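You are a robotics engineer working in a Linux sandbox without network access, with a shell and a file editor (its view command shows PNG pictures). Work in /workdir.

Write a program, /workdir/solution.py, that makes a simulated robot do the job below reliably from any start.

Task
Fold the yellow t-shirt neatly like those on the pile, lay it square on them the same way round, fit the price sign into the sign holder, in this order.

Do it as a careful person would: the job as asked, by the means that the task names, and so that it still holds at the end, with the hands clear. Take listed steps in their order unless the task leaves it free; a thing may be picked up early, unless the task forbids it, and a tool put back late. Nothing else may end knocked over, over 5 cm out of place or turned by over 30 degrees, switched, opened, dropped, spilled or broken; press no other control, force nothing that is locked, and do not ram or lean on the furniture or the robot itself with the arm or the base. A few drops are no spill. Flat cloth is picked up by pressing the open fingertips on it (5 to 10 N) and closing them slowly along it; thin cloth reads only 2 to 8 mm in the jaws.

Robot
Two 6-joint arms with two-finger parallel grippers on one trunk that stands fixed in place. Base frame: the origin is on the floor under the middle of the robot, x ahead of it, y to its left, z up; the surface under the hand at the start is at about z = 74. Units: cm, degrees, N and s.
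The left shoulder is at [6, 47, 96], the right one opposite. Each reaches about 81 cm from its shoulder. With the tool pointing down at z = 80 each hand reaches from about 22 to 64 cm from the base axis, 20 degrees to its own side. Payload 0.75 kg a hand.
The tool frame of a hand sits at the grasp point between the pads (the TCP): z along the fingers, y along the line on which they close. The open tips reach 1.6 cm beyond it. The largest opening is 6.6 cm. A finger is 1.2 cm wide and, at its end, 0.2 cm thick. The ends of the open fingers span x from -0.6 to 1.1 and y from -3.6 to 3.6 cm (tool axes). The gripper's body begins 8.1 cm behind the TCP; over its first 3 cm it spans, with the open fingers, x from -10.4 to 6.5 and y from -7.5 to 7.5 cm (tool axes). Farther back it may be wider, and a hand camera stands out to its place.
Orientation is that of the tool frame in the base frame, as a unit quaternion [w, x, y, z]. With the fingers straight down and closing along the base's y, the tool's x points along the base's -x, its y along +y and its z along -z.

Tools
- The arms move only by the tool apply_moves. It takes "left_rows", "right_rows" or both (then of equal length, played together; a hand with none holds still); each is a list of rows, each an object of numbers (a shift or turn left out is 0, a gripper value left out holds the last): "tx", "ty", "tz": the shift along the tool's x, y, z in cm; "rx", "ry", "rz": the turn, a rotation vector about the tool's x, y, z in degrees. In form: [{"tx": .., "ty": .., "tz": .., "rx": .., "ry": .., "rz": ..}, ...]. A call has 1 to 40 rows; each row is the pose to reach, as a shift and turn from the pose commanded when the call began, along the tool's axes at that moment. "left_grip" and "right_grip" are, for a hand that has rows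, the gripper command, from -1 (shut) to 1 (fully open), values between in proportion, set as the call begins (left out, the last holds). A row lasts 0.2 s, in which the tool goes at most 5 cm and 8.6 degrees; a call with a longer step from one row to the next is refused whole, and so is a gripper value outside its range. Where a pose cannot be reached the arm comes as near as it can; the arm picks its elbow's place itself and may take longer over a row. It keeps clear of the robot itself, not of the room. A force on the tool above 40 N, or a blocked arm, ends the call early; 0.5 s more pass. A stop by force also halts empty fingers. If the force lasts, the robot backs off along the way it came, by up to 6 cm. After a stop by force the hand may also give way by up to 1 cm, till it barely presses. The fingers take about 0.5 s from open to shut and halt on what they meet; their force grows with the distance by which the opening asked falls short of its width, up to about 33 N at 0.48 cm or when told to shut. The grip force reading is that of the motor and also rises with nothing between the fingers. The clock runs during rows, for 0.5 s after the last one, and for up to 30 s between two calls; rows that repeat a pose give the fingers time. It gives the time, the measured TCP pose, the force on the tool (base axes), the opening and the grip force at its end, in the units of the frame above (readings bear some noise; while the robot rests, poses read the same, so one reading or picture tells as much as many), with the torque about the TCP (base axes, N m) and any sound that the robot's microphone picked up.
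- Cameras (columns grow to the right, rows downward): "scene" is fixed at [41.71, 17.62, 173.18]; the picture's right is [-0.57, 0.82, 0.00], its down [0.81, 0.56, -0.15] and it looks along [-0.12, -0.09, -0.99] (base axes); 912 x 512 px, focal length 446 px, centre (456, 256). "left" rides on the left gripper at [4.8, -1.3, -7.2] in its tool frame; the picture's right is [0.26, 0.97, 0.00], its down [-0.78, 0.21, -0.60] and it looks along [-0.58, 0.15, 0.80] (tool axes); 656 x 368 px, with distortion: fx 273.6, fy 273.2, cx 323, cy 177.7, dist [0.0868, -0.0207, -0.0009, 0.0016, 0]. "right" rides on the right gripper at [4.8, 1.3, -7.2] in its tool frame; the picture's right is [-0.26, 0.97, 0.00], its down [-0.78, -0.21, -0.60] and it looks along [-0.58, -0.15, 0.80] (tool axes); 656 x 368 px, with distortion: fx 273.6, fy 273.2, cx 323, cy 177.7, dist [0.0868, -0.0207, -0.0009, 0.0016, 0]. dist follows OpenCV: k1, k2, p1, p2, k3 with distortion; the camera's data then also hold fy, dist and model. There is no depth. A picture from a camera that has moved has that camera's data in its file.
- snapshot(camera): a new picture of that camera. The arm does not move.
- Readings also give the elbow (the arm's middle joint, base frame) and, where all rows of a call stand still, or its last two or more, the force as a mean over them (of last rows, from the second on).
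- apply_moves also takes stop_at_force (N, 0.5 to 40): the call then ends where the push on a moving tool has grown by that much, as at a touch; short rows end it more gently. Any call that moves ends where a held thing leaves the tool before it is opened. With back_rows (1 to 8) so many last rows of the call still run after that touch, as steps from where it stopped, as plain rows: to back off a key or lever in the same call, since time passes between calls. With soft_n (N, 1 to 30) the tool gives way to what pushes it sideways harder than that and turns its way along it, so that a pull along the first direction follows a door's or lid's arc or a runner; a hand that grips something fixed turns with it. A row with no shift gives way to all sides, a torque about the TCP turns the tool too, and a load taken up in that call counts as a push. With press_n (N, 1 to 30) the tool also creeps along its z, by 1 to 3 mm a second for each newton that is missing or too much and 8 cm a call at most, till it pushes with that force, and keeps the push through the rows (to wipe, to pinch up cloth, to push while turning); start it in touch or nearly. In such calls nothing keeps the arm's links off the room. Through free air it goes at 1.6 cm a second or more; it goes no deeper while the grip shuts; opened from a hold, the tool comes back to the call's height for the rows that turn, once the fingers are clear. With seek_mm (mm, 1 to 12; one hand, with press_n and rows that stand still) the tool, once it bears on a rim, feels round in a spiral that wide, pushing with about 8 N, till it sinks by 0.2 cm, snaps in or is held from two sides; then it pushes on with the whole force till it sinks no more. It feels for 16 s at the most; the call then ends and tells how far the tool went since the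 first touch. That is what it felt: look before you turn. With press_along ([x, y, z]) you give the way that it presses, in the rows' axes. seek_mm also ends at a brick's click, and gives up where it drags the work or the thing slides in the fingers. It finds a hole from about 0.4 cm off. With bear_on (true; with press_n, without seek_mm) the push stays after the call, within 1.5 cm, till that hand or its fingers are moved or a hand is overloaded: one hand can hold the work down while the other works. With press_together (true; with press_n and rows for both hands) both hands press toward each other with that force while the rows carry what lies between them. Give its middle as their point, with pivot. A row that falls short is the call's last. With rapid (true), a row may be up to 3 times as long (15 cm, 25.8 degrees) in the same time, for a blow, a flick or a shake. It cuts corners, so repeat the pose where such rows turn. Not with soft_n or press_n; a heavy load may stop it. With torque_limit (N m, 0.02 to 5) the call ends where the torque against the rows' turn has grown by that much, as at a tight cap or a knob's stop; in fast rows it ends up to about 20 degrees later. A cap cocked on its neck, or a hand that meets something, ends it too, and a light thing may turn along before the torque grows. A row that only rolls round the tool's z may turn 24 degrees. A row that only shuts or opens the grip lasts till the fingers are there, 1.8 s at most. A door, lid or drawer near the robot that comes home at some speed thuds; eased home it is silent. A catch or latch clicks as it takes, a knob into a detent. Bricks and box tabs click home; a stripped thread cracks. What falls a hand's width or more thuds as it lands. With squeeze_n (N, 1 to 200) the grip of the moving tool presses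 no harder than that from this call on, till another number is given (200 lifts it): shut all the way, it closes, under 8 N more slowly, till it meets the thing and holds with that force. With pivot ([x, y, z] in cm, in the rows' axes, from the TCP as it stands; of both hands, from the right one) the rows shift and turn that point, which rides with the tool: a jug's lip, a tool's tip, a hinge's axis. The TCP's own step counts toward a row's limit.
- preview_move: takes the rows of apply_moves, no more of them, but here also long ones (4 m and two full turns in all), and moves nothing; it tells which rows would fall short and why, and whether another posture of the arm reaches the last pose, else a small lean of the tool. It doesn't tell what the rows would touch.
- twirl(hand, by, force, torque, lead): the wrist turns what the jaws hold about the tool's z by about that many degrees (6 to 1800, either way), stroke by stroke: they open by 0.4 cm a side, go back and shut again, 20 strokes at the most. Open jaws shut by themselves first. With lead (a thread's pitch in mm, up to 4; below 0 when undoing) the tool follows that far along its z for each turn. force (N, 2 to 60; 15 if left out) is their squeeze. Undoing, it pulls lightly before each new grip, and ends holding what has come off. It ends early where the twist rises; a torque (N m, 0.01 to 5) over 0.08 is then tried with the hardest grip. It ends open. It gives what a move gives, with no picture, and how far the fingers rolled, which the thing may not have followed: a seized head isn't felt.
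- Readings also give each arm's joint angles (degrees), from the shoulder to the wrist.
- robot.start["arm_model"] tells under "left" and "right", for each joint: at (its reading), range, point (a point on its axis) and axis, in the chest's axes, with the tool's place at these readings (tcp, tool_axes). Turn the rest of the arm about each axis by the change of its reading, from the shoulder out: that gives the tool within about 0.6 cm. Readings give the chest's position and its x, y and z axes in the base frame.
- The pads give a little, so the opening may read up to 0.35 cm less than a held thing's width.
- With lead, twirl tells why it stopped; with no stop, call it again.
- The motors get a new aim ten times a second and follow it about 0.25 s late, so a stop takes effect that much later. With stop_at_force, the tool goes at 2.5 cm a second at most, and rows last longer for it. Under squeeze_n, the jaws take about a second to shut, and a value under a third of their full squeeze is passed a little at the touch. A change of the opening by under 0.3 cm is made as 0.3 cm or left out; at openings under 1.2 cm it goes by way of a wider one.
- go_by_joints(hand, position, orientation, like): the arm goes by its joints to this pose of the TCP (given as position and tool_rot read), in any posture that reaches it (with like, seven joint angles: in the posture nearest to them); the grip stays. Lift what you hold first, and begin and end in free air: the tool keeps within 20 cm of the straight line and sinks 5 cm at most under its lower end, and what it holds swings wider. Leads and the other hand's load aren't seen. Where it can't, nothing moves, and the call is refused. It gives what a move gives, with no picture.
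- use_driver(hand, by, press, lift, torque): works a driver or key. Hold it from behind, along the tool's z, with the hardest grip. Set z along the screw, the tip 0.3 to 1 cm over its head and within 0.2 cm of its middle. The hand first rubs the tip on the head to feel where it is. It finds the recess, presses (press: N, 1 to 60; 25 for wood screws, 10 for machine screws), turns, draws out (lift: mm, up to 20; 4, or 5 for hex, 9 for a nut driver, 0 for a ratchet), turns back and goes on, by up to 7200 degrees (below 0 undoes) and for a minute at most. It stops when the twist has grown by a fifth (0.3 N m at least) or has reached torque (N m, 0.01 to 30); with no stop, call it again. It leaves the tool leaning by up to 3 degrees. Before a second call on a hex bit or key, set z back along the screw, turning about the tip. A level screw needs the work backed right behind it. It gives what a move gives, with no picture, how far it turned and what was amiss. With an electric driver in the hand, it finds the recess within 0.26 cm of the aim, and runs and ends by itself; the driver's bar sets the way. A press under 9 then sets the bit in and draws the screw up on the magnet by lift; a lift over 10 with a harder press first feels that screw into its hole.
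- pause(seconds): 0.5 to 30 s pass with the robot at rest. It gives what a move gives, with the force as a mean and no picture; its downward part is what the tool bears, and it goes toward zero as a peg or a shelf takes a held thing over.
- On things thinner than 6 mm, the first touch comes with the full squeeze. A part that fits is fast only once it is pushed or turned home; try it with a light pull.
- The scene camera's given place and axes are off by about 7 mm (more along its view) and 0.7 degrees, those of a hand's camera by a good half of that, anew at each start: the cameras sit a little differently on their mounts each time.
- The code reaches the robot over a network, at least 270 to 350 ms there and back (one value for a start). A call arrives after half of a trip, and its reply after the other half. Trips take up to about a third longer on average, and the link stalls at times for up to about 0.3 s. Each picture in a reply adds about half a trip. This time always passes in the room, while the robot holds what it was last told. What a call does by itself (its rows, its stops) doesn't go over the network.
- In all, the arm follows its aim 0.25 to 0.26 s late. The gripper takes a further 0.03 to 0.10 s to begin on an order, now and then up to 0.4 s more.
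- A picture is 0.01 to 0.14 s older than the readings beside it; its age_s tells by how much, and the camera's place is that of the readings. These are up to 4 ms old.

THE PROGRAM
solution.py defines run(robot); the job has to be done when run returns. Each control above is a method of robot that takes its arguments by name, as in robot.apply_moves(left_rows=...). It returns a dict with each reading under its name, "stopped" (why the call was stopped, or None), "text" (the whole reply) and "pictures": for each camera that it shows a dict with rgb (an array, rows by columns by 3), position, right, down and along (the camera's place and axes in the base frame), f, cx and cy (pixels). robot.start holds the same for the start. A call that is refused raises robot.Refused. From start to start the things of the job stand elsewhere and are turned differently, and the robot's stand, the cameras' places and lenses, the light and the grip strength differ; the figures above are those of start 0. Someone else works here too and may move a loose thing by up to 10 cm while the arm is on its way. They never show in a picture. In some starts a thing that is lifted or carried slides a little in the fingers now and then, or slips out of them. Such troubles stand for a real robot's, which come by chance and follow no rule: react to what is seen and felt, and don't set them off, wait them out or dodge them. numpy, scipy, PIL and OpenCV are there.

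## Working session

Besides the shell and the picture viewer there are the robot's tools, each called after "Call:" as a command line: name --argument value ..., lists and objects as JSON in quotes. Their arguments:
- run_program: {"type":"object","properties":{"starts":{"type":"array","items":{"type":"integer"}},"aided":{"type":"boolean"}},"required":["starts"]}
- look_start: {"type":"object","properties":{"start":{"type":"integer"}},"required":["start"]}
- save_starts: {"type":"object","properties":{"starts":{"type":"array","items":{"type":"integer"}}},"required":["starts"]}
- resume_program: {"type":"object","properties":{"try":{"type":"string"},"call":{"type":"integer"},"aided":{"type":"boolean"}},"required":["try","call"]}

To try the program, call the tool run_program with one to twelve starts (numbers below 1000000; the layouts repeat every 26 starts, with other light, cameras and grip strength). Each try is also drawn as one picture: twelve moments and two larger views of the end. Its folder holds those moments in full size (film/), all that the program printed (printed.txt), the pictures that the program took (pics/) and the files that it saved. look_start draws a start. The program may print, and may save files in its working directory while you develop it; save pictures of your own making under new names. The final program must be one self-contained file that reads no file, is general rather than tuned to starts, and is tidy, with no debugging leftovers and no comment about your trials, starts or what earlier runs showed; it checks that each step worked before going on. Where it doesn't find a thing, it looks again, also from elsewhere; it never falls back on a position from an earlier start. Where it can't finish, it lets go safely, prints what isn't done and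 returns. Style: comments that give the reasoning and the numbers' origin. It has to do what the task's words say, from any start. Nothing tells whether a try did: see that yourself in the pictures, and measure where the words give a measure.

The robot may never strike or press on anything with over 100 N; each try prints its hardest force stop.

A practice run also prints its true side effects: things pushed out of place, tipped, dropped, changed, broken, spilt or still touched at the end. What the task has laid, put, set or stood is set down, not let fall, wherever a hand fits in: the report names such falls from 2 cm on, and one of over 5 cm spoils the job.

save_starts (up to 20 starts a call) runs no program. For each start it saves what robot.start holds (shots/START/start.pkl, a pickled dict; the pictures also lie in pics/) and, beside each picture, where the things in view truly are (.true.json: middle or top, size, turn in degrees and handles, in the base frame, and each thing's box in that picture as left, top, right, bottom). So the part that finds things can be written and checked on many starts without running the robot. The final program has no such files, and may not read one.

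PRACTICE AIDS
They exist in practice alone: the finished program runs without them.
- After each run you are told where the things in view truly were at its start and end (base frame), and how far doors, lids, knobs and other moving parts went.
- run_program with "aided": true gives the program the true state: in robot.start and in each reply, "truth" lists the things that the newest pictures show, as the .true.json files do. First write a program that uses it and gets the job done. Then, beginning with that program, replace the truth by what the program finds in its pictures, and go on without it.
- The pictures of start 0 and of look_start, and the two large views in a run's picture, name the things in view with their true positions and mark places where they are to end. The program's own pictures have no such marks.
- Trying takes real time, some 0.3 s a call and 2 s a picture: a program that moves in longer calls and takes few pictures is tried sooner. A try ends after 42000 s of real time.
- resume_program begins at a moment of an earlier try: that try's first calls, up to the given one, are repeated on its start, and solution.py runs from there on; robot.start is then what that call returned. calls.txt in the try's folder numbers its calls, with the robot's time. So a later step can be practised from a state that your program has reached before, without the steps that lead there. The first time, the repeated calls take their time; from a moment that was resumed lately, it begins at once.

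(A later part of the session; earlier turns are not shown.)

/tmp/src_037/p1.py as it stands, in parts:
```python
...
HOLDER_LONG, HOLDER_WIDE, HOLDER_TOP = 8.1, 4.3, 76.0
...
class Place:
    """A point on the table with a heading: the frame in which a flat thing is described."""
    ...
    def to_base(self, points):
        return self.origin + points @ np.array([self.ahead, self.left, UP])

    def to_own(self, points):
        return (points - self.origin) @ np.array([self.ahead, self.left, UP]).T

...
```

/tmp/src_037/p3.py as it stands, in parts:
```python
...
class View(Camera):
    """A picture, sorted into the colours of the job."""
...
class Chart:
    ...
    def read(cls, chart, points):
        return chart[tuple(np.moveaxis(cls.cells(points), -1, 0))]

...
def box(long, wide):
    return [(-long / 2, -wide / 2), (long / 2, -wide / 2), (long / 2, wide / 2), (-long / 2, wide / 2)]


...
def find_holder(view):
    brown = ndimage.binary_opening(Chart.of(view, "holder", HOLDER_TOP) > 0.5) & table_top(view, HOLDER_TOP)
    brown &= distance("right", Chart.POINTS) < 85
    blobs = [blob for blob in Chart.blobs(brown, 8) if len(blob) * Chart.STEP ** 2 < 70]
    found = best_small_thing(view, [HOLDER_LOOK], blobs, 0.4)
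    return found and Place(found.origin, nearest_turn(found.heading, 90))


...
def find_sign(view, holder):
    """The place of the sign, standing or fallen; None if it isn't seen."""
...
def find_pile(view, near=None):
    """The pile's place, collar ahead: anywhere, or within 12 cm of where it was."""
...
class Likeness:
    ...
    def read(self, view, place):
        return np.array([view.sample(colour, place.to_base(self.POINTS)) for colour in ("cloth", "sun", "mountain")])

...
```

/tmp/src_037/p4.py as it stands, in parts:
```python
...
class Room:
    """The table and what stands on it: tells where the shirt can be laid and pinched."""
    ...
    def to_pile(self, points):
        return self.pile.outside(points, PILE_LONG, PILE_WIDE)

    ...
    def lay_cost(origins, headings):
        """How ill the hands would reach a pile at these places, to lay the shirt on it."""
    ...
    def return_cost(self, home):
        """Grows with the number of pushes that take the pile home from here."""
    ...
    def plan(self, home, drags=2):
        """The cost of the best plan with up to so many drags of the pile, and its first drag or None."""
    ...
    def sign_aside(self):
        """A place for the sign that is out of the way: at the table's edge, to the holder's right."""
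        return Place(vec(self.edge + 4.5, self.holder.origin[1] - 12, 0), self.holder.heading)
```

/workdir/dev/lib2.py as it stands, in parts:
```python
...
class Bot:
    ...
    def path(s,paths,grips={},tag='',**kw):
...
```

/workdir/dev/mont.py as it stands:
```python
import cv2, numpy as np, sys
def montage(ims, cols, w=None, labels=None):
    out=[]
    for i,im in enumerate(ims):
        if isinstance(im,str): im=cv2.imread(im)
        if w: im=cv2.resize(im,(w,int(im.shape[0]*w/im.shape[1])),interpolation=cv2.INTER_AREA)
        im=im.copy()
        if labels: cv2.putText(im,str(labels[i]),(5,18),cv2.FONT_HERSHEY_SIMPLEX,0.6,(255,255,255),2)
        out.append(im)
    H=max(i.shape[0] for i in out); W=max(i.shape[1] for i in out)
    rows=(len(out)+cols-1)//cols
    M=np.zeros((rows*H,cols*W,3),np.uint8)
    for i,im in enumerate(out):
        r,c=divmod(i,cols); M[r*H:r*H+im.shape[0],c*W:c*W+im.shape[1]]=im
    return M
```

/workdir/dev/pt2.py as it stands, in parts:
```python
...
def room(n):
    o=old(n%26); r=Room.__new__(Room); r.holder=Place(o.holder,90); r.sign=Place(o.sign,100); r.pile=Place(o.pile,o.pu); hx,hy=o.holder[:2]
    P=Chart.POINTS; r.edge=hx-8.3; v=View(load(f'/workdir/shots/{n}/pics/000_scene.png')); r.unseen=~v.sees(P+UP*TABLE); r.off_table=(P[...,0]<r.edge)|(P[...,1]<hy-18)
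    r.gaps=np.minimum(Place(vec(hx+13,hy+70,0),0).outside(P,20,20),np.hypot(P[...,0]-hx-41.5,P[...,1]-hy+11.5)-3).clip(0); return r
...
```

View /workdir/view/b.jpg

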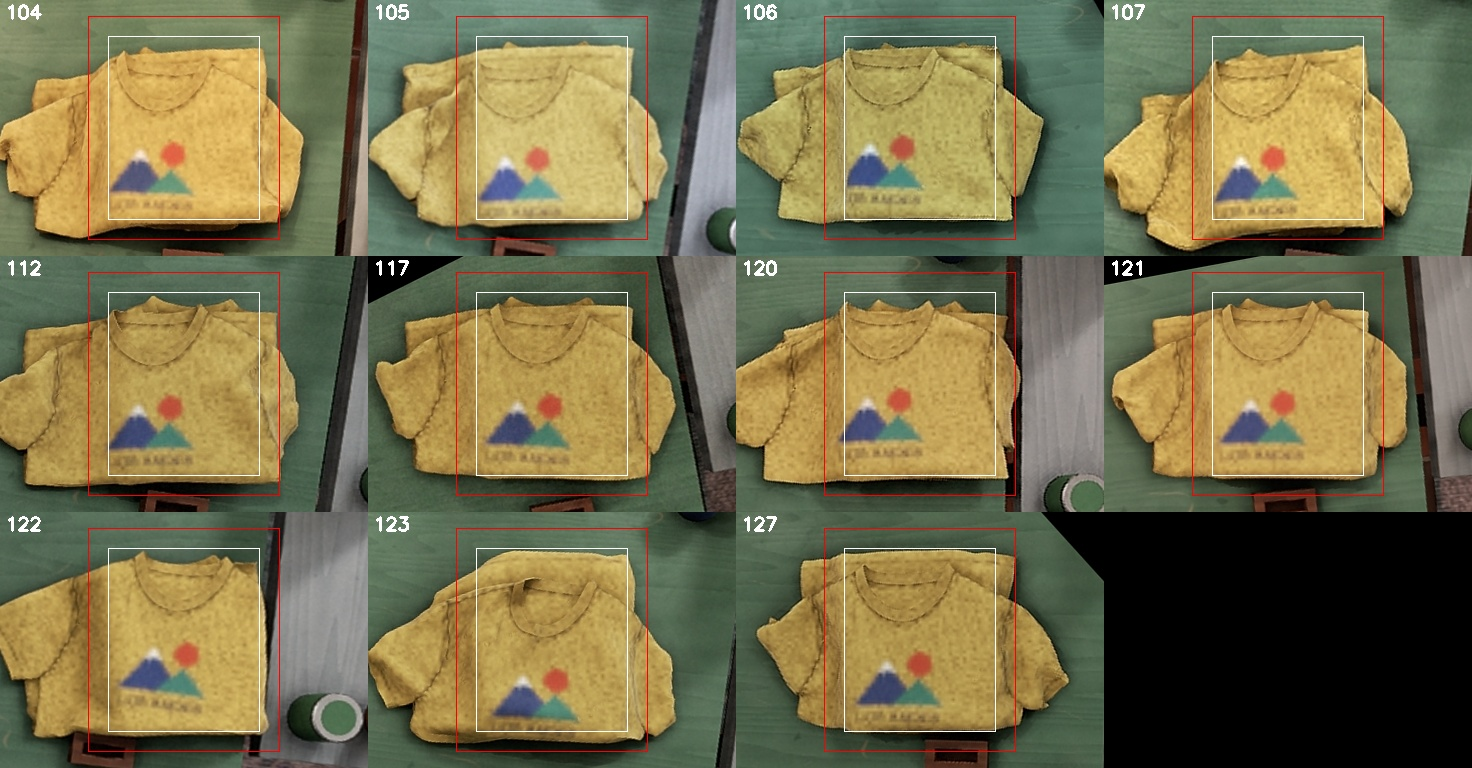

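View /workdir/view/a.jpg

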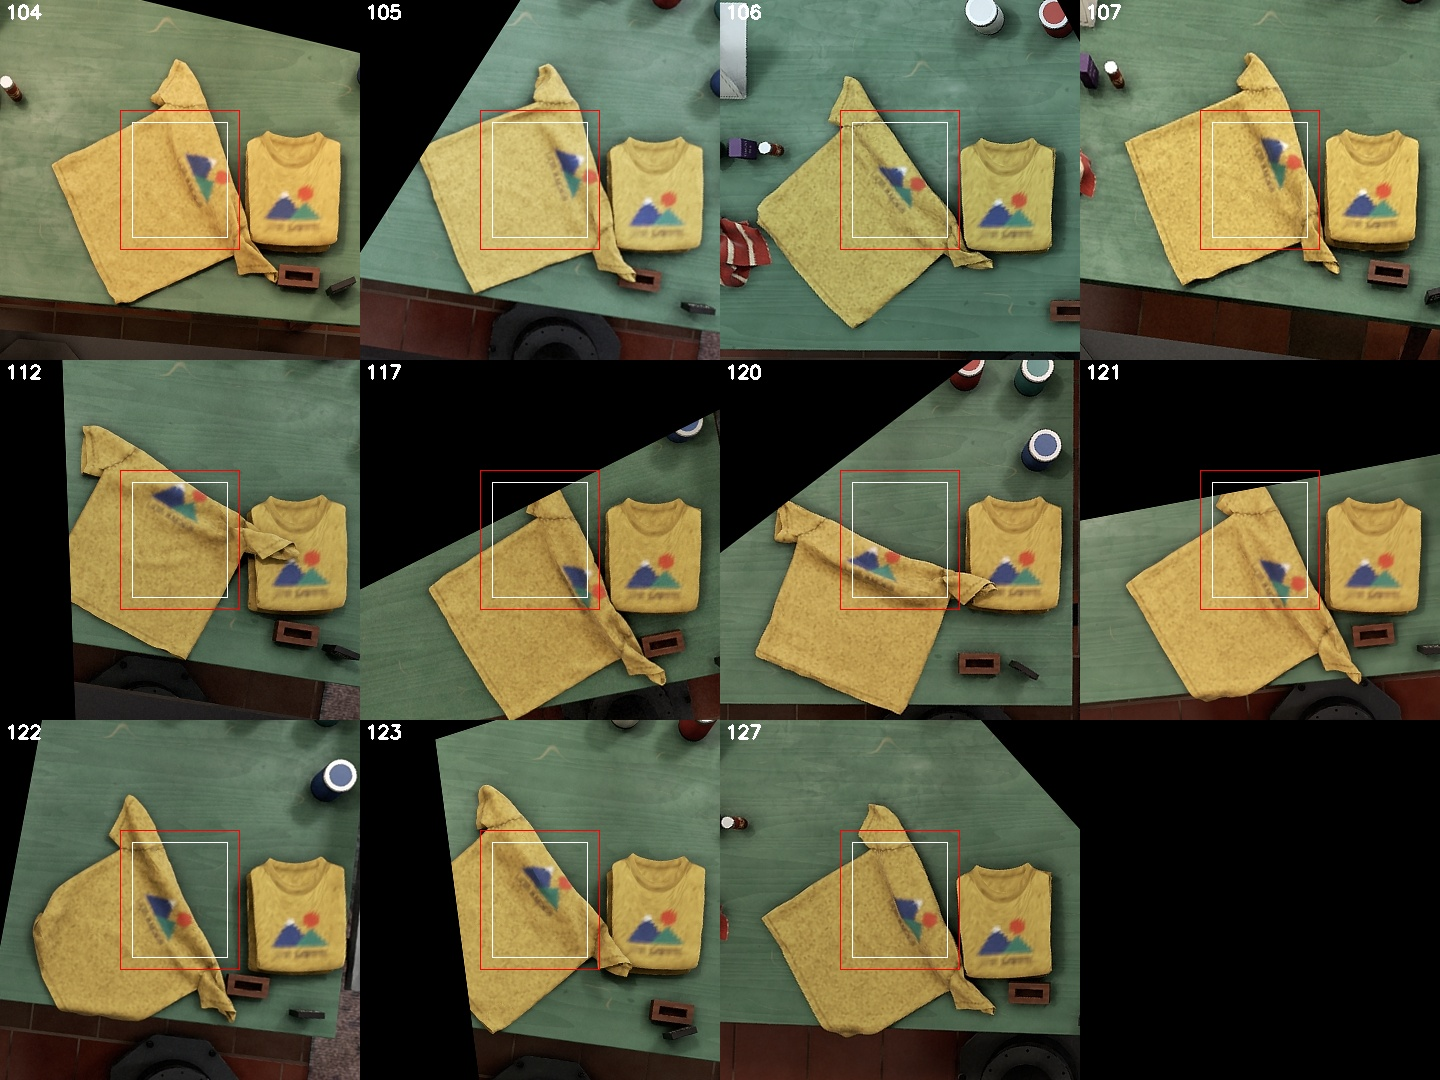

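```bash
cd /workdir && cat src/dev.py; ls dev
```

```text
import time, pickle, sys
_F=open('log.txt','w'); _T0=time.time(); _N=[0]
def log(*a): print(*[np.round(x,2) if isinstance(x,(np.ndarray,float)) else x for x in a],file=_F,flush=True)
Place.__repr__=lambda s:'(%.1f %.1f h%.1f)'%(s.origin[0],s.origin[1],s.heading)
def _note(s,hands):
    L=s.reply; f=sys._getframe(1)
    while isinstance(f.f_locals.get('self'),Arms) and f.f_code.co_name not in('park',): f=f.f_back
    extra=[l[:150] for l in L['text'].split('\n') if l and not l.startswith(('clock','left_','right_','chest','stops so far')) and 'joints allow' not in l]
    log(f"[{_N[0]} {f.f_code.co_name} t={L['clock']} w={time.time()-_T0:.0f}]",' | '.join(f"{h[0]} {np.round(L[h+'_position'],1)} e{np.round(s.lag(h),1)} F{np.round(L[h+'_ft_force']).astype(int)} o{L[h+'_opening']} g{L[h+'_grip_force']} q{np.round(L[h+'_joint angles'][3:]).astype(int)}" for h in hands),extra or '')
Arms.note=_note
def balls(q): return np.array([(0,0,.8,q[0]),(0,0,-2,q[1]),(0,0,-5,q[2])]+[(0,y,-q[3],q[4]) for y in np.linspace(-q[5],q[5],5)]+[(-q[6],y,-q[7],q[8]) for y in(-1,1)]+[(-5,0,-11,q[9]),(q[10],0,-q[11],q[12])]+[(0,0,-z,q[13]) for z in(13,16,19,22)])
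BS=[balls([.8,1.5,2.2,9.5,2,5.5,8.2,8.5,2.5,2,4.5,9,2,3.]),balls([0.8,1.2,2.1,8.4,1.5,5.1,8.4,11.,1.2,1.9,4.2,9.,1.7,4.9])]
def gap(a,b):
    return min((np.linalg.norm((a[0]+a[1].apply(B[:,:3]))[:,None]-(b[0]+b[1].apply(B[:,:3])),axis=-1)-B[:,3][:,None]-B[:,3]).min() for B in BS)
_play=Arms.play
def play(self,rows,*a,**k):
    for h,p in rows.items():
        m=min(posture(h,*q)[0] for q in p)
        if m<0: log('   REACH',_N[0]+1,h,round(m,1))
    n=len(next(iter(rows.values()))); g=[gap(*[rows[h][i] if h in rows else self.aimed[h] for h in HANDS]) for i in range(0,n,2)]
    if min(g)<1: log('   GAP',_N[0]+1,round(min(g),1),int(np.argmin(g))*2,n)
    return _play(self,rows,*a,**k)
Arms.play=play
TRUTH={}
class Spy:
    def __init__(s,r): s.r=r; s.start=r.start; s.Refused=r.Refused; s.keep(r.start); s.saved=[]; s.last=r.start
    def keep(s,res):
        T={}
        for t in res.get('truth') or []: T.setdefault(t['name'],[]).append(t)
        TRUTH.update(T); return T
    def __getattr__(s,k):
        def f(**a):
            res=getattr(s.r,k)(**a); _N[0]+=1
            if 'left_position' in res: s.last=res
            if k=='snapshot':
                T=s.keep(res); s.saved.append({'n':_N[0],'camera':a['camera'],'truth':T,**{q:v for q,v in s.last.items() if q not in('pictures','truth','text')}}); pickle.dump(s.saved,open('snaps.pkl','wb'))
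                log('  snap',_N[0],a['camera'],*([('own',t['own_corners'],t['neck'],t['top_z']) for t in T.get('yellow t-shirt',[])] if a['camera']=='scene' else [(t['centre'],t['yaw'],t['tilt']) for t in T.get('price sign',[])]),*[(t['centre'][:2],t['yaw']+90) for t in T.get('folded yellow t-shirt',[])])
            return res
        return f
_run=run
def run(robot):
    try: main(Spy(robot))
    except Exception as e:
        import traceback; log(traceback.format_exc()); print('EXC',repr(e)[:200])
def cheat(self,spots,cloth):
    t=TRUTH.get('yellow t-shirt')
    if t:
        o=np.array(t[0]['own_corners'])*vec(1,1,0); log('TIPS %.1f %.1f'%(np.linalg.norm(spots['right']-o[2]),np.linalg.norm(spots['left']-o[3])))
    return spots
Job.cheat=cheat
def rel(P):
    t=TRUTH.get('yellow t-shirt')
    if not t: return
    t=t[0]; c=P.to_own(np.array(t['corners']))[:,:2]; c=c[np.argsort(np.arctan2(c[:,1],c[:,0]))]
    log('   REL',P.to_own(np.array(t['own_corners']+[t['neck']]))[:,:2].ravel().round(1).tolist(),c.ravel().round(1).tolist(),t['top_z'])
def state(j,tag,P=None):
    v=next(j.views()); log('STATE',tag,TRUTH.get('yellow t-shirt',[0])[0])
    if P: rel(P)
    return v
cf.py
chain.py
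clr.py
clr2.py
clr3.py
clr4.py
clr5.py
clr6.py
colors.py
cover.py
dbl.py
dh.py
e1.py
e10.py
e11.py
e12.py
e13.py
e14.py
e15.py
e16.py
e17.py
e18.py
e19.py
e2.py
e20.py
e21.py
e22.py
e23.py
e24.py
e25.py
e26.py
e27.py
e3.py
e4.py
e5.py
e6.py
e7.py
e8.py
e9.py
ed.py
ex.py
far.py
fitclear.py
fl.py
fp.py
geo.py
gs.py
hang.py
heaps.py
hf.py
hp.py
hv.py
lay.py
lib0.py
lib1.py
lib2.py
lint.py
lk.py
mock.py
mont.py
pin.py
pk.py
plan.py
plantest.py
pm.py
pt2.py
pt3.py
pt4.py
reach.py
rows.py
shift.py
shift2.py
shift3.py
show.py
side.py
sp.py
tag.py
tops.py
un.py
v1.py
v10.py
v11.py
v12.py
v13.py
v14.py
v15.py
v16.py
v17.py
v18.py
v19.py
v2.py
v20.py
v3.py
v4.py
v5.py
v6.py
v7.py
v8.py
v9.py
```

```bash
cd /workdir && cat src/p4.py
```

```text
# ---------------------------------------------------------------- planning

RUN_UP = 2.8                    # a push starts this far from the pile, clear of the shirt's edge


def offsets(heading, aheads, lefts):
    """Offsets in a thing's frame as an array that can be added to many origins at once."""
    points = [way(heading) * ahead + way(heading + 90) * left for ahead in aheads for left in lefts]
    return np.reshape(points, (len(points), -1, 3))


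def rotated(points, headings):
    return way(headings) * points[..., :1] + way(headings + 90) * points[..., 1:2]


def follow(pile, contacts, shifts, inertia):
    """The pile's origins and headings at five stages, as a point of it is moved by each shift.

    Moved off its middle it swings round; inertia (cm2) tells how little, as measured.
    """
    headings, stages = np.full(len(shifts), pile.heading), []
    for share in np.linspace(0.2, 1, 5):
        levers = rotated(contacts, headings)
        headings = headings + np.degrees(np.cross(levers, shifts / 5)[:, 2] / (inertia + np.sum(levers ** 2, 1)))
        stages.append((pile.to_base(contacts) + shifts * share - rotated(contacts, headings), headings))
    return stages


class Stroke(NamedTuple):
    """A straight move of one hand that takes the pile along, to that place."""
    hand: str
    start: np.ndarray
    shift: np.ndarray
    heading: float
    pile: Place


class Room:
    """The table and what stands on it: tells where the shirt can be laid and pinched."""
    GRID = np.stack(np.meshgrid(np.arange(20.0, 72), np.arange(-25.0, 52), 0.0, indexing="ij"), -1).reshape(-1, 3)

    def __init__(self, view, holder, sign, pile):
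        self.holder, self.sign, self.pile = holder, sign, pile
        table = table_top(view)
        self.edge = Chart.POINTS[table][:, 0].min()
        self.unseen = ~view.sees(Chart.POINTS + UP * TABLE)
        self.off_table = ~table & ~self.unseen
        cloth = ndimage.binary_dilation(ndimage.binary_fill_holes(Chart.of(view, "cloth", TABLE) > 0.5), iterations=8)
        clutter = table & ~cloth & (Chart.of(view, "table", TABLE) < 0.3) & (self.to_pile(Chart.POINTS) > 2)
        clutter &= (self.to_holder(Chart.POINTS) > 3) & (self.to_sign(Chart.POINTS) > 4)
        clutter = ndimage.binary_opening(clutter, iterations=5)
        self.gaps = ndimage.distance_transform_edt(~clutter) * Chart.STEP if clutter.any() else np.full(table.shape, 99.0)

    def with_things(self, **places):
        room = copy.copy(self)
        vars(room).update(places)
        return room

    def to_pile(self, points):
        return self.pile.outside(points, PILE_LONG, PILE_WIDE)

    def to_holder(self, points):
        return self.holder.outside(points, HOLDER_LONG, HOLDER_WIDE)

    def to_sign(self, points):
        return np.linalg.norm((points - self.sign.origin)[..., :2], axis=-1) - SIGN_WIDE / 2

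    def to_clutter(self, points):
        return Chart.read(self.gaps, points)

    def height(self, points, margin=0.0):
        """The top of whatever is at these points, or within the margin of them."""
        return np.select([self.to_clutter(points) <= margin, self.to_sign(points) < margin,
                          self.to_pile(points) < margin, self.to_holder(points) < margin],
                         [TABLE + 10, TABLE + SIGN_HIGH, PILE_TOP, HOLDER_TOP], TABLE)

    def pinch_room(self, hand, points):
        """The room to spare (cm) for a pinch at these points; below 0 there is none."""
        surface = np.where(self.to_pile(points) < 0, PILE_TOP, TABLE)
        out = distance(hand, points)
        back = (SHOULDER[hand] - points) * vec(1, 1, 0) / out[..., None]
        best = -9.0
        for tilt in (0, 20, 30, 40, 47):
            sin, cos = np.sin(np.radians(tilt)), np.cos(np.radians(tilt))
            z = surface + TIP * cos + 0.5 * sin
            spare = reach(z, tilt) + TIP * sin - out - 1.3
            for behind in (8.1, 11.1):            # the gripper's body, 6.5 cm deep, must clear things
                under = points + back * ((behind + TIP) * sin + 6.5 * cos)
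                spare = np.where(z + behind * cos - 6.5 * sin < self.height(under, 2.5) + 1, -9, spare)
            best = np.maximum(best, spare)
        return np.minimum.reduce([best, np.abs(self.to_pile(points)) - 3.5, self.to_holder(points) - 4.5,
                                  self.to_sign(points) - 8, self.to_clutter(points) - 6,
                                  points[..., 0] - self.edge - 3, out - 24])

    def heap_place(self):
        """Where the heap's right sleeve should be pinched, with the heap to the left of it."""
        body = self.GRID + offsets(0, (-7, 7), (7, 14, 21))
        spare = np.minimum.reduce([self.pinch_room("right", self.GRID), self.pinch_room("left", self.GRID + way(80) * 21),
                                   self.to_pile(self.GRID) - 3.5, self.to_pile(body).min(0),
                                   self.to_holder(body).min(0), body[..., 0].min(0) - self.edge])
        cost = np.linalg.norm(self.GRID - vec(self.edge + 12, 14, 0), axis=1) - 5 * np.minimum(spare, 3)
        return self.GRID[(cost + 30 * Chart.read(self.unseen, body).mean(0)).argmin()]

    def flat_place(self):
        """The cost of the best place for the spread shirt, and that place: the middle of its hem."""
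        right_room = np.minimum(self.pinch_room("right", self.GRID), self.to_pile(self.GRID) - 3.5)
        seams, right_room, options = self.GRID[right_room > -2], right_room[right_room > -2], []
        for heading in range(-75, 21, 5):
            u, v = way(heading), way(heading + 90)
            hem = seams + v * SEAM - u * HALF
            hands = hem + u * SPREAD_FROM[0] + v * SPREAD_FROM[1]
            body = hem + offsets(heading, (0, 7, 14, 22), (-16, -8, 0, 8, 16))
            overhang = self.edge - body[..., 0].min(0)
            spare = np.minimum.reduce([
                right_room, self.pinch_room("left", seams + 2 * SEAM * v), self.to_pile(body).min(0) - 1,
                self.to_holder(body).min(0) - 1, 8 - overhang, hem[:, 0] - self.edge - 3, body[..., 0].min(0) - 22,
                self.to_clutter(hem + offsets(heading, (0, 16, 32), (-20, 0, 20))).min(0) - 2,
                self.to_sign(hands + offsets(heading, (22, 31), (-SLEEVE, -10, 0))).min(0) - 7,
                reach(108) - 1 - distance("right", hands - 3 * u - SLEEVE * v),
                reach(82) - distance("left", hands + 30 * u + SLEEVE * v)])
            cost = (-3 * np.minimum(spare, 2.5) - 10 * np.minimum(spare, 0) + 0.5 * np.maximum(overhang, 0)
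                    + 6 * Chart.read(self.unseen, body).mean(0) + abs(heading) / 30)
            options.append((cost.min(), heading, Place(hem[cost.argmin()], heading)))
        return min(options)[::2]

    def doubled_cost(self):
        """How near the doubled shirt comes to other things as it is laid on the pile."""
        swept = Place(self.pile(*DOUBLED), self.pile.heading).to_base(combinations((-2, 8, 16, 24), range(-24, 25, 4), [0]))
        return 3 * max(3 - self.to_sign(swept).min(), 0) + max(1 - self.to_clutter(swept).min(), 0)

    @staticmethod
    def lay_cost(origins, headings):
        """How ill the hands would reach a pile at these places, to lay the shirt on it."""
        def spare(hand, ahead, left, longest):
            return longest - distance(hand, origins + rotated(vec(DOUBLED[0] + ahead, left), headings))

        spares = [spare("left", TRAIL, DOUBLED[1] + SEAM, reach(101)), spare("right", TRAIL, DOUBLED[1] - SEAM, reach(104))]
        for hand, along in (("right", FAR_PINCH), ("left", NEAR_PINCH)):
            spares += [spare(hand, along, -6.5, reach(83, 55)), spare(hand, along, 9.6, reach(94)), spare(hand, along, -6, reach(115))]
        # An arm that comes along the crease is in the other hand's way.
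        crossing = bearing("right", origins + rotated(vec(6, -CREASE), headings)) - headings
        least = np.minimum.reduce(spares)
        return np.maximum(1.5 - least, 0) + 6 * np.maximum(-least, 0) + np.maximum(22 - crossing, 0) ** 2 / 20

    def keeps_clear(self, stages):
        """Whether the pile passes these stages without meeting anything or leaving the table."""
        def gaps(origins, headings):
            rim = origins + np.vstack([offsets(headings, np.linspace(-11.4, 11.4, 9), (-9.4, 9.4)),
                                       offsets(headings, (-11.4, 11.4), np.linspace(-7, 7, 7))])
            return np.minimum.reduce([self.to_holder(rim), self.to_sign(rim) - 2, self.to_clutter(rim) - 1]).min(0)

        least = min(0.6, gaps(self.pile.origin, self.pile.heading)[0])
        origins, headings = stages[-1]
        on_table = ~Chart.read(self.off_table, origins + offsets(headings, (-8, 8), (-6, 6))).any(0)
        return on_table & np.all([gaps(*stage) >= least for stage in stages], 0)

    def push_home(self, home):
        """The push on a side of the pile that brings it nearest to its home, or None.

        The fingers slide along a side with little friction, so pushes are square to it and short.
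        """
        normals, asides, lengths = combinations((0, -90, 90), np.arange(-7, 7.1, 1), range(2, 8)).T
        inward, levers = self.pile.heading + normals, way(normals + 90) * asides[:, None]
        starts = self.pile.to_base(levers - way(normals) * vec(PILE_LONG, PILE_WIDE, 0) / 2)
        shifts = way(inward) * lengths[:, None]
        stages = follow(self.pile, levers, shifts, 75)
        origins, headings = stages[-1]
        misses = np.hypot(np.linalg.norm(origins - home.origin, axis=1), wrap(headings - home.heading) / 6)
        free, options = self.keeps_clear(stages), []
        for hand in HANDS:
            # The gripper's body clears the packet if it points at the side to within 35 degrees.
            tool = inward + np.clip(wrap(bearing(hand, starts) - inward), -35, 35)
            behind = starts - RUN_UP * way(inward) - way(tool) * vec(0, 2, 5, 9)[:, None, None]
            good = free & (distance(hand, starts + shifts - 15 * way(tool)) < 57.5) & (np.abs(wrap(tool - bearing(hand, starts))) < 45)
            good &= (self.to_holder(behind[:2]).min(0) > 1.8) & (self.to_sign(behind).min(0) > 5) & (self.to_clutter(behind).min(0) > 6)
            cost = np.where(good, misses + np.abs(asides) / 10, np.inf)
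            k = cost.argmin()
            options.append((cost[k], Stroke(hand, starts[k], shifts[k], tool[k], Place(origins[k], headings[k]))))
        cost, stroke = min(options, key=lambda option: option[0])
        return stroke if cost < np.hypot(*home.gap(self.pile) / vec(1, 6)) - 0.3 else None

    def return_cost(self, home):
        """Grows with the number of pushes that take the pile home from here."""
        room = self
        for count in range(5):
            if home.near(room.pile, *MAY_STAY):
                return 1.2 * count
            stroke = room.push_home(home)
            if stroke is None:
                break
            room = room.with_things(pile=stroke.pile)
        return 8 if home.near(room.pile, 4.2, 25) else 30

    def cost(self, home):
        """How hard the job is with the pile where it stands."""
        return self.lay_cost(self.pile.origin, self.pile.heading) + self.flat_place()[0] + self.doubled_cost() + self.return_cost(home)

    def plan(self, home, drags=2):
        """The cost of the best plan with up to so many drags of the pile, and its first drag or None."""
        table = combinations(range(-6, 7, 3), (-5, -2.5, 0, 2.5, 5), [0], np.arange(-18, 5, 1.5), np.arange(-21, 19, 1.5), [0])
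        contacts, shifts = table[:, :3], table[:, 3:]
        stages, starts = follow(self.pile, contacts, shifts, 144), self.pile.to_base(contacts)
        origins, headings = stages[-1]
        outs = np.array([np.maximum(distance(hand, starts), distance(hand, starts + shifts)) for hand in HANDS])
        away = np.maximum(np.linalg.norm(origins - home.origin, axis=1) / MAY_STAY[0], np.abs(wrap(headings - home.heading)) / MAY_STAY[1])
        effort = (2 + 0.2 * np.linalg.norm(shifts, axis=1) + 0.15 * np.linalg.norm(contacts, axis=1) + 1.5 * (away > 0.85)
                  + 2 * np.maximum(outs.min(0) - 72, 0) + 99 * (outs.min(0) > reach(PILE_TOP + TIP, 47) + 0.3) + 99 * ~self.keeps_clear(stages))
        costs, strokes = effort + self.lay_cost(origins, headings), []
        for _ in range(6):
            k = costs.argmin()
            hand = HANDS[outs[:, k].argmin()]
            strokes.append((effort[k], Stroke(hand, starts[k], shifts[k], bearing(hand, starts[k]), Place(origins[k], headings[k]))))
            costs[np.linalg.norm(origins - origins[k], axis=1) < 3] = np.inf
        plans = [(self.cost(home), None)] + [(cost + self.with_things(pile=stroke.pile).cost(home), stroke) for cost, stroke in strokes]
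        if drags > 1 and min(plan[0] for plan in plans) > 12:
            plans += [(cost + self.with_things(pile=stroke.pile).plan(home, 1)[0], stroke) for cost, stroke in strokes]
        return min(plans, key=lambda plan: plan[0])

    def ease(self, pose):
        """The room to spare (cm; 10 degrees count as 1) for the right hand in a pose near the table."""
        point, turn = pose
        spare, bend = posture("right", point, turn)
        body = point + turn.apply(combinations((-10.4, -2, 6.5), (-7.5, 0, 7.5), [-8.1]))
        tops = np.where(self.to_pile(body) < 1, STACK_TOP, self.with_things(sign=self.pile).height(body, 1))
        twist = wrap(heading_of(turn.apply([0, 1, 0])) - 90 - bearing("right", point))
        return min(spare - 0.5, (bend - 20) / 10, (114 - bend) / 10, (160 - abs(twist)) / 10,
                   distance("right", point - HAND * turn.apply(UP)) - 22, (body[:, 2] - tops).min() - 0.5)

    def sign_aside(self):
        """A place for the sign that is out of the way: at the table's edge, to the holder's right."""
        return Place(vec(self.edge + 4.5, self.holder.origin[1] - 12, 0), self.holder.heading)
```

```bash
cd /workdir
cat > dev/d129.py <<'E'
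import sys,glob,numpy as np,cv2; sys.path.insert(0,'/workdir/dev')
src=''.join(open(f'/workdir/src/p{i}.py').read() for i in(1,2,3,4)); log=lambda *a:None; exec(src)
import json
def load(f):
    p=json.load(open(f[:-4]+'.json')); p['rgb']=cv2.imread(f)[...,::-1].copy(); return p
Place.__repr__=lambda s:'(%.1f %.1f h%.1f)'%(s.origin[0],s.origin[1],s.heading)
d='/workdir/runs/037_start129/pics/'
v=View(load(d+'017_scene.png')); H=find_holder(v); S=find_sign(v,H); home=find_pile(v); room=Room(v,H,S,home); print(H,S,home,room.edge)
room.sign=room.sign_aside()
for k in (50,63,75,87,99,111,122,133):
    v=View(load(d+'%03d_scene.png'%k)); P=find_pile(v,room.pile); room.pile=P
    c,s=room.plan(home); print(k,P,'lay %.1f'%room.lay_cost(P.origin,P.heading),'ret',room.return_cost(home),'holder gap %.1f'%room.to_pile(H.to_base(np.pad(box(HOLDER_LONG,HOLDER_WIDE),((0,0),(0,1))))).min(),'plan %.1f'%c,s and (s.hand,P.to_own(s.start).round(1),s.shift,s.pile))
E
python3 dev/d129.py
```

```text
(41.1 -3.9 h89.8) (44.4 -17.5 h110.9) (61.2 -1.4 h22.9) 32.5
50 (61.2 -1.3 h22.8) lay 32.3 ret 0.0 holder gap 4.5 plan 11.4 ('right', array([-0., -5.,  0.]), array([-1.5, -3. ,  0. ]), (60.0 -4.2 h18.6))
63 (61.1 -1.3 h22.7) lay 32.0 ret 0.0 holder gap 4.5 plan 11.2 ('right', array([ 0., -5.,  0.]), array([-1.5, -3. ,  0. ]), (60.0 -4.2 h18.5))
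75 (57.7 -4.5 h17.4) lay 3.8 ret 30 holder gap 0.9 plan 8.8 ('right', array([ 6., -0.,  0.]), array([ 1.5, -1.5,  0. ]), (59.1 -5.6 h13.9))
87 (57.0 -3.8 h14.1) lay 1.3 ret 30 holder gap 0.9 plan 5.4 ('right', array([3. , 2.5, 0. ]), array([ 3., -3.,  0.]), (59.6 -6.5 h8.2))
99 (57.2 -4.0 h12.7) lay 1.0 ret 30 holder gap 1.2 plan 5.5 ('right', array([3. , 2.5, 0. ]), array([ 3., -3.,  0.]), (59.9 -6.7 h6.8))
111 (57.2 -4.0 h12.7) lay 1.0 ret 30 holder gap 1.2 plan 5.4 ('right', array([3. , 2.5, 0. ]), array([ 3., -3.,  0.]), (59.9 -6.7 h6.7))
122 (57.2 -4.0 h12.7) lay 1.0 ret 30 holder gap 1.2 plan 5.3 ('right', array([3. , 2.5, 0. ]), array([ 3., -3.,  0.]), (59.9 -6.7 h6.8))
133 (57.2 -4.0 h12.8) lay 1.1 ret 30 holder gap 1.2 plan 5.5 ('right', array([3. , 2.5, 0. ]), array([ 3., -3.,  0.]), (59.9 -6.7 h6.8))
```

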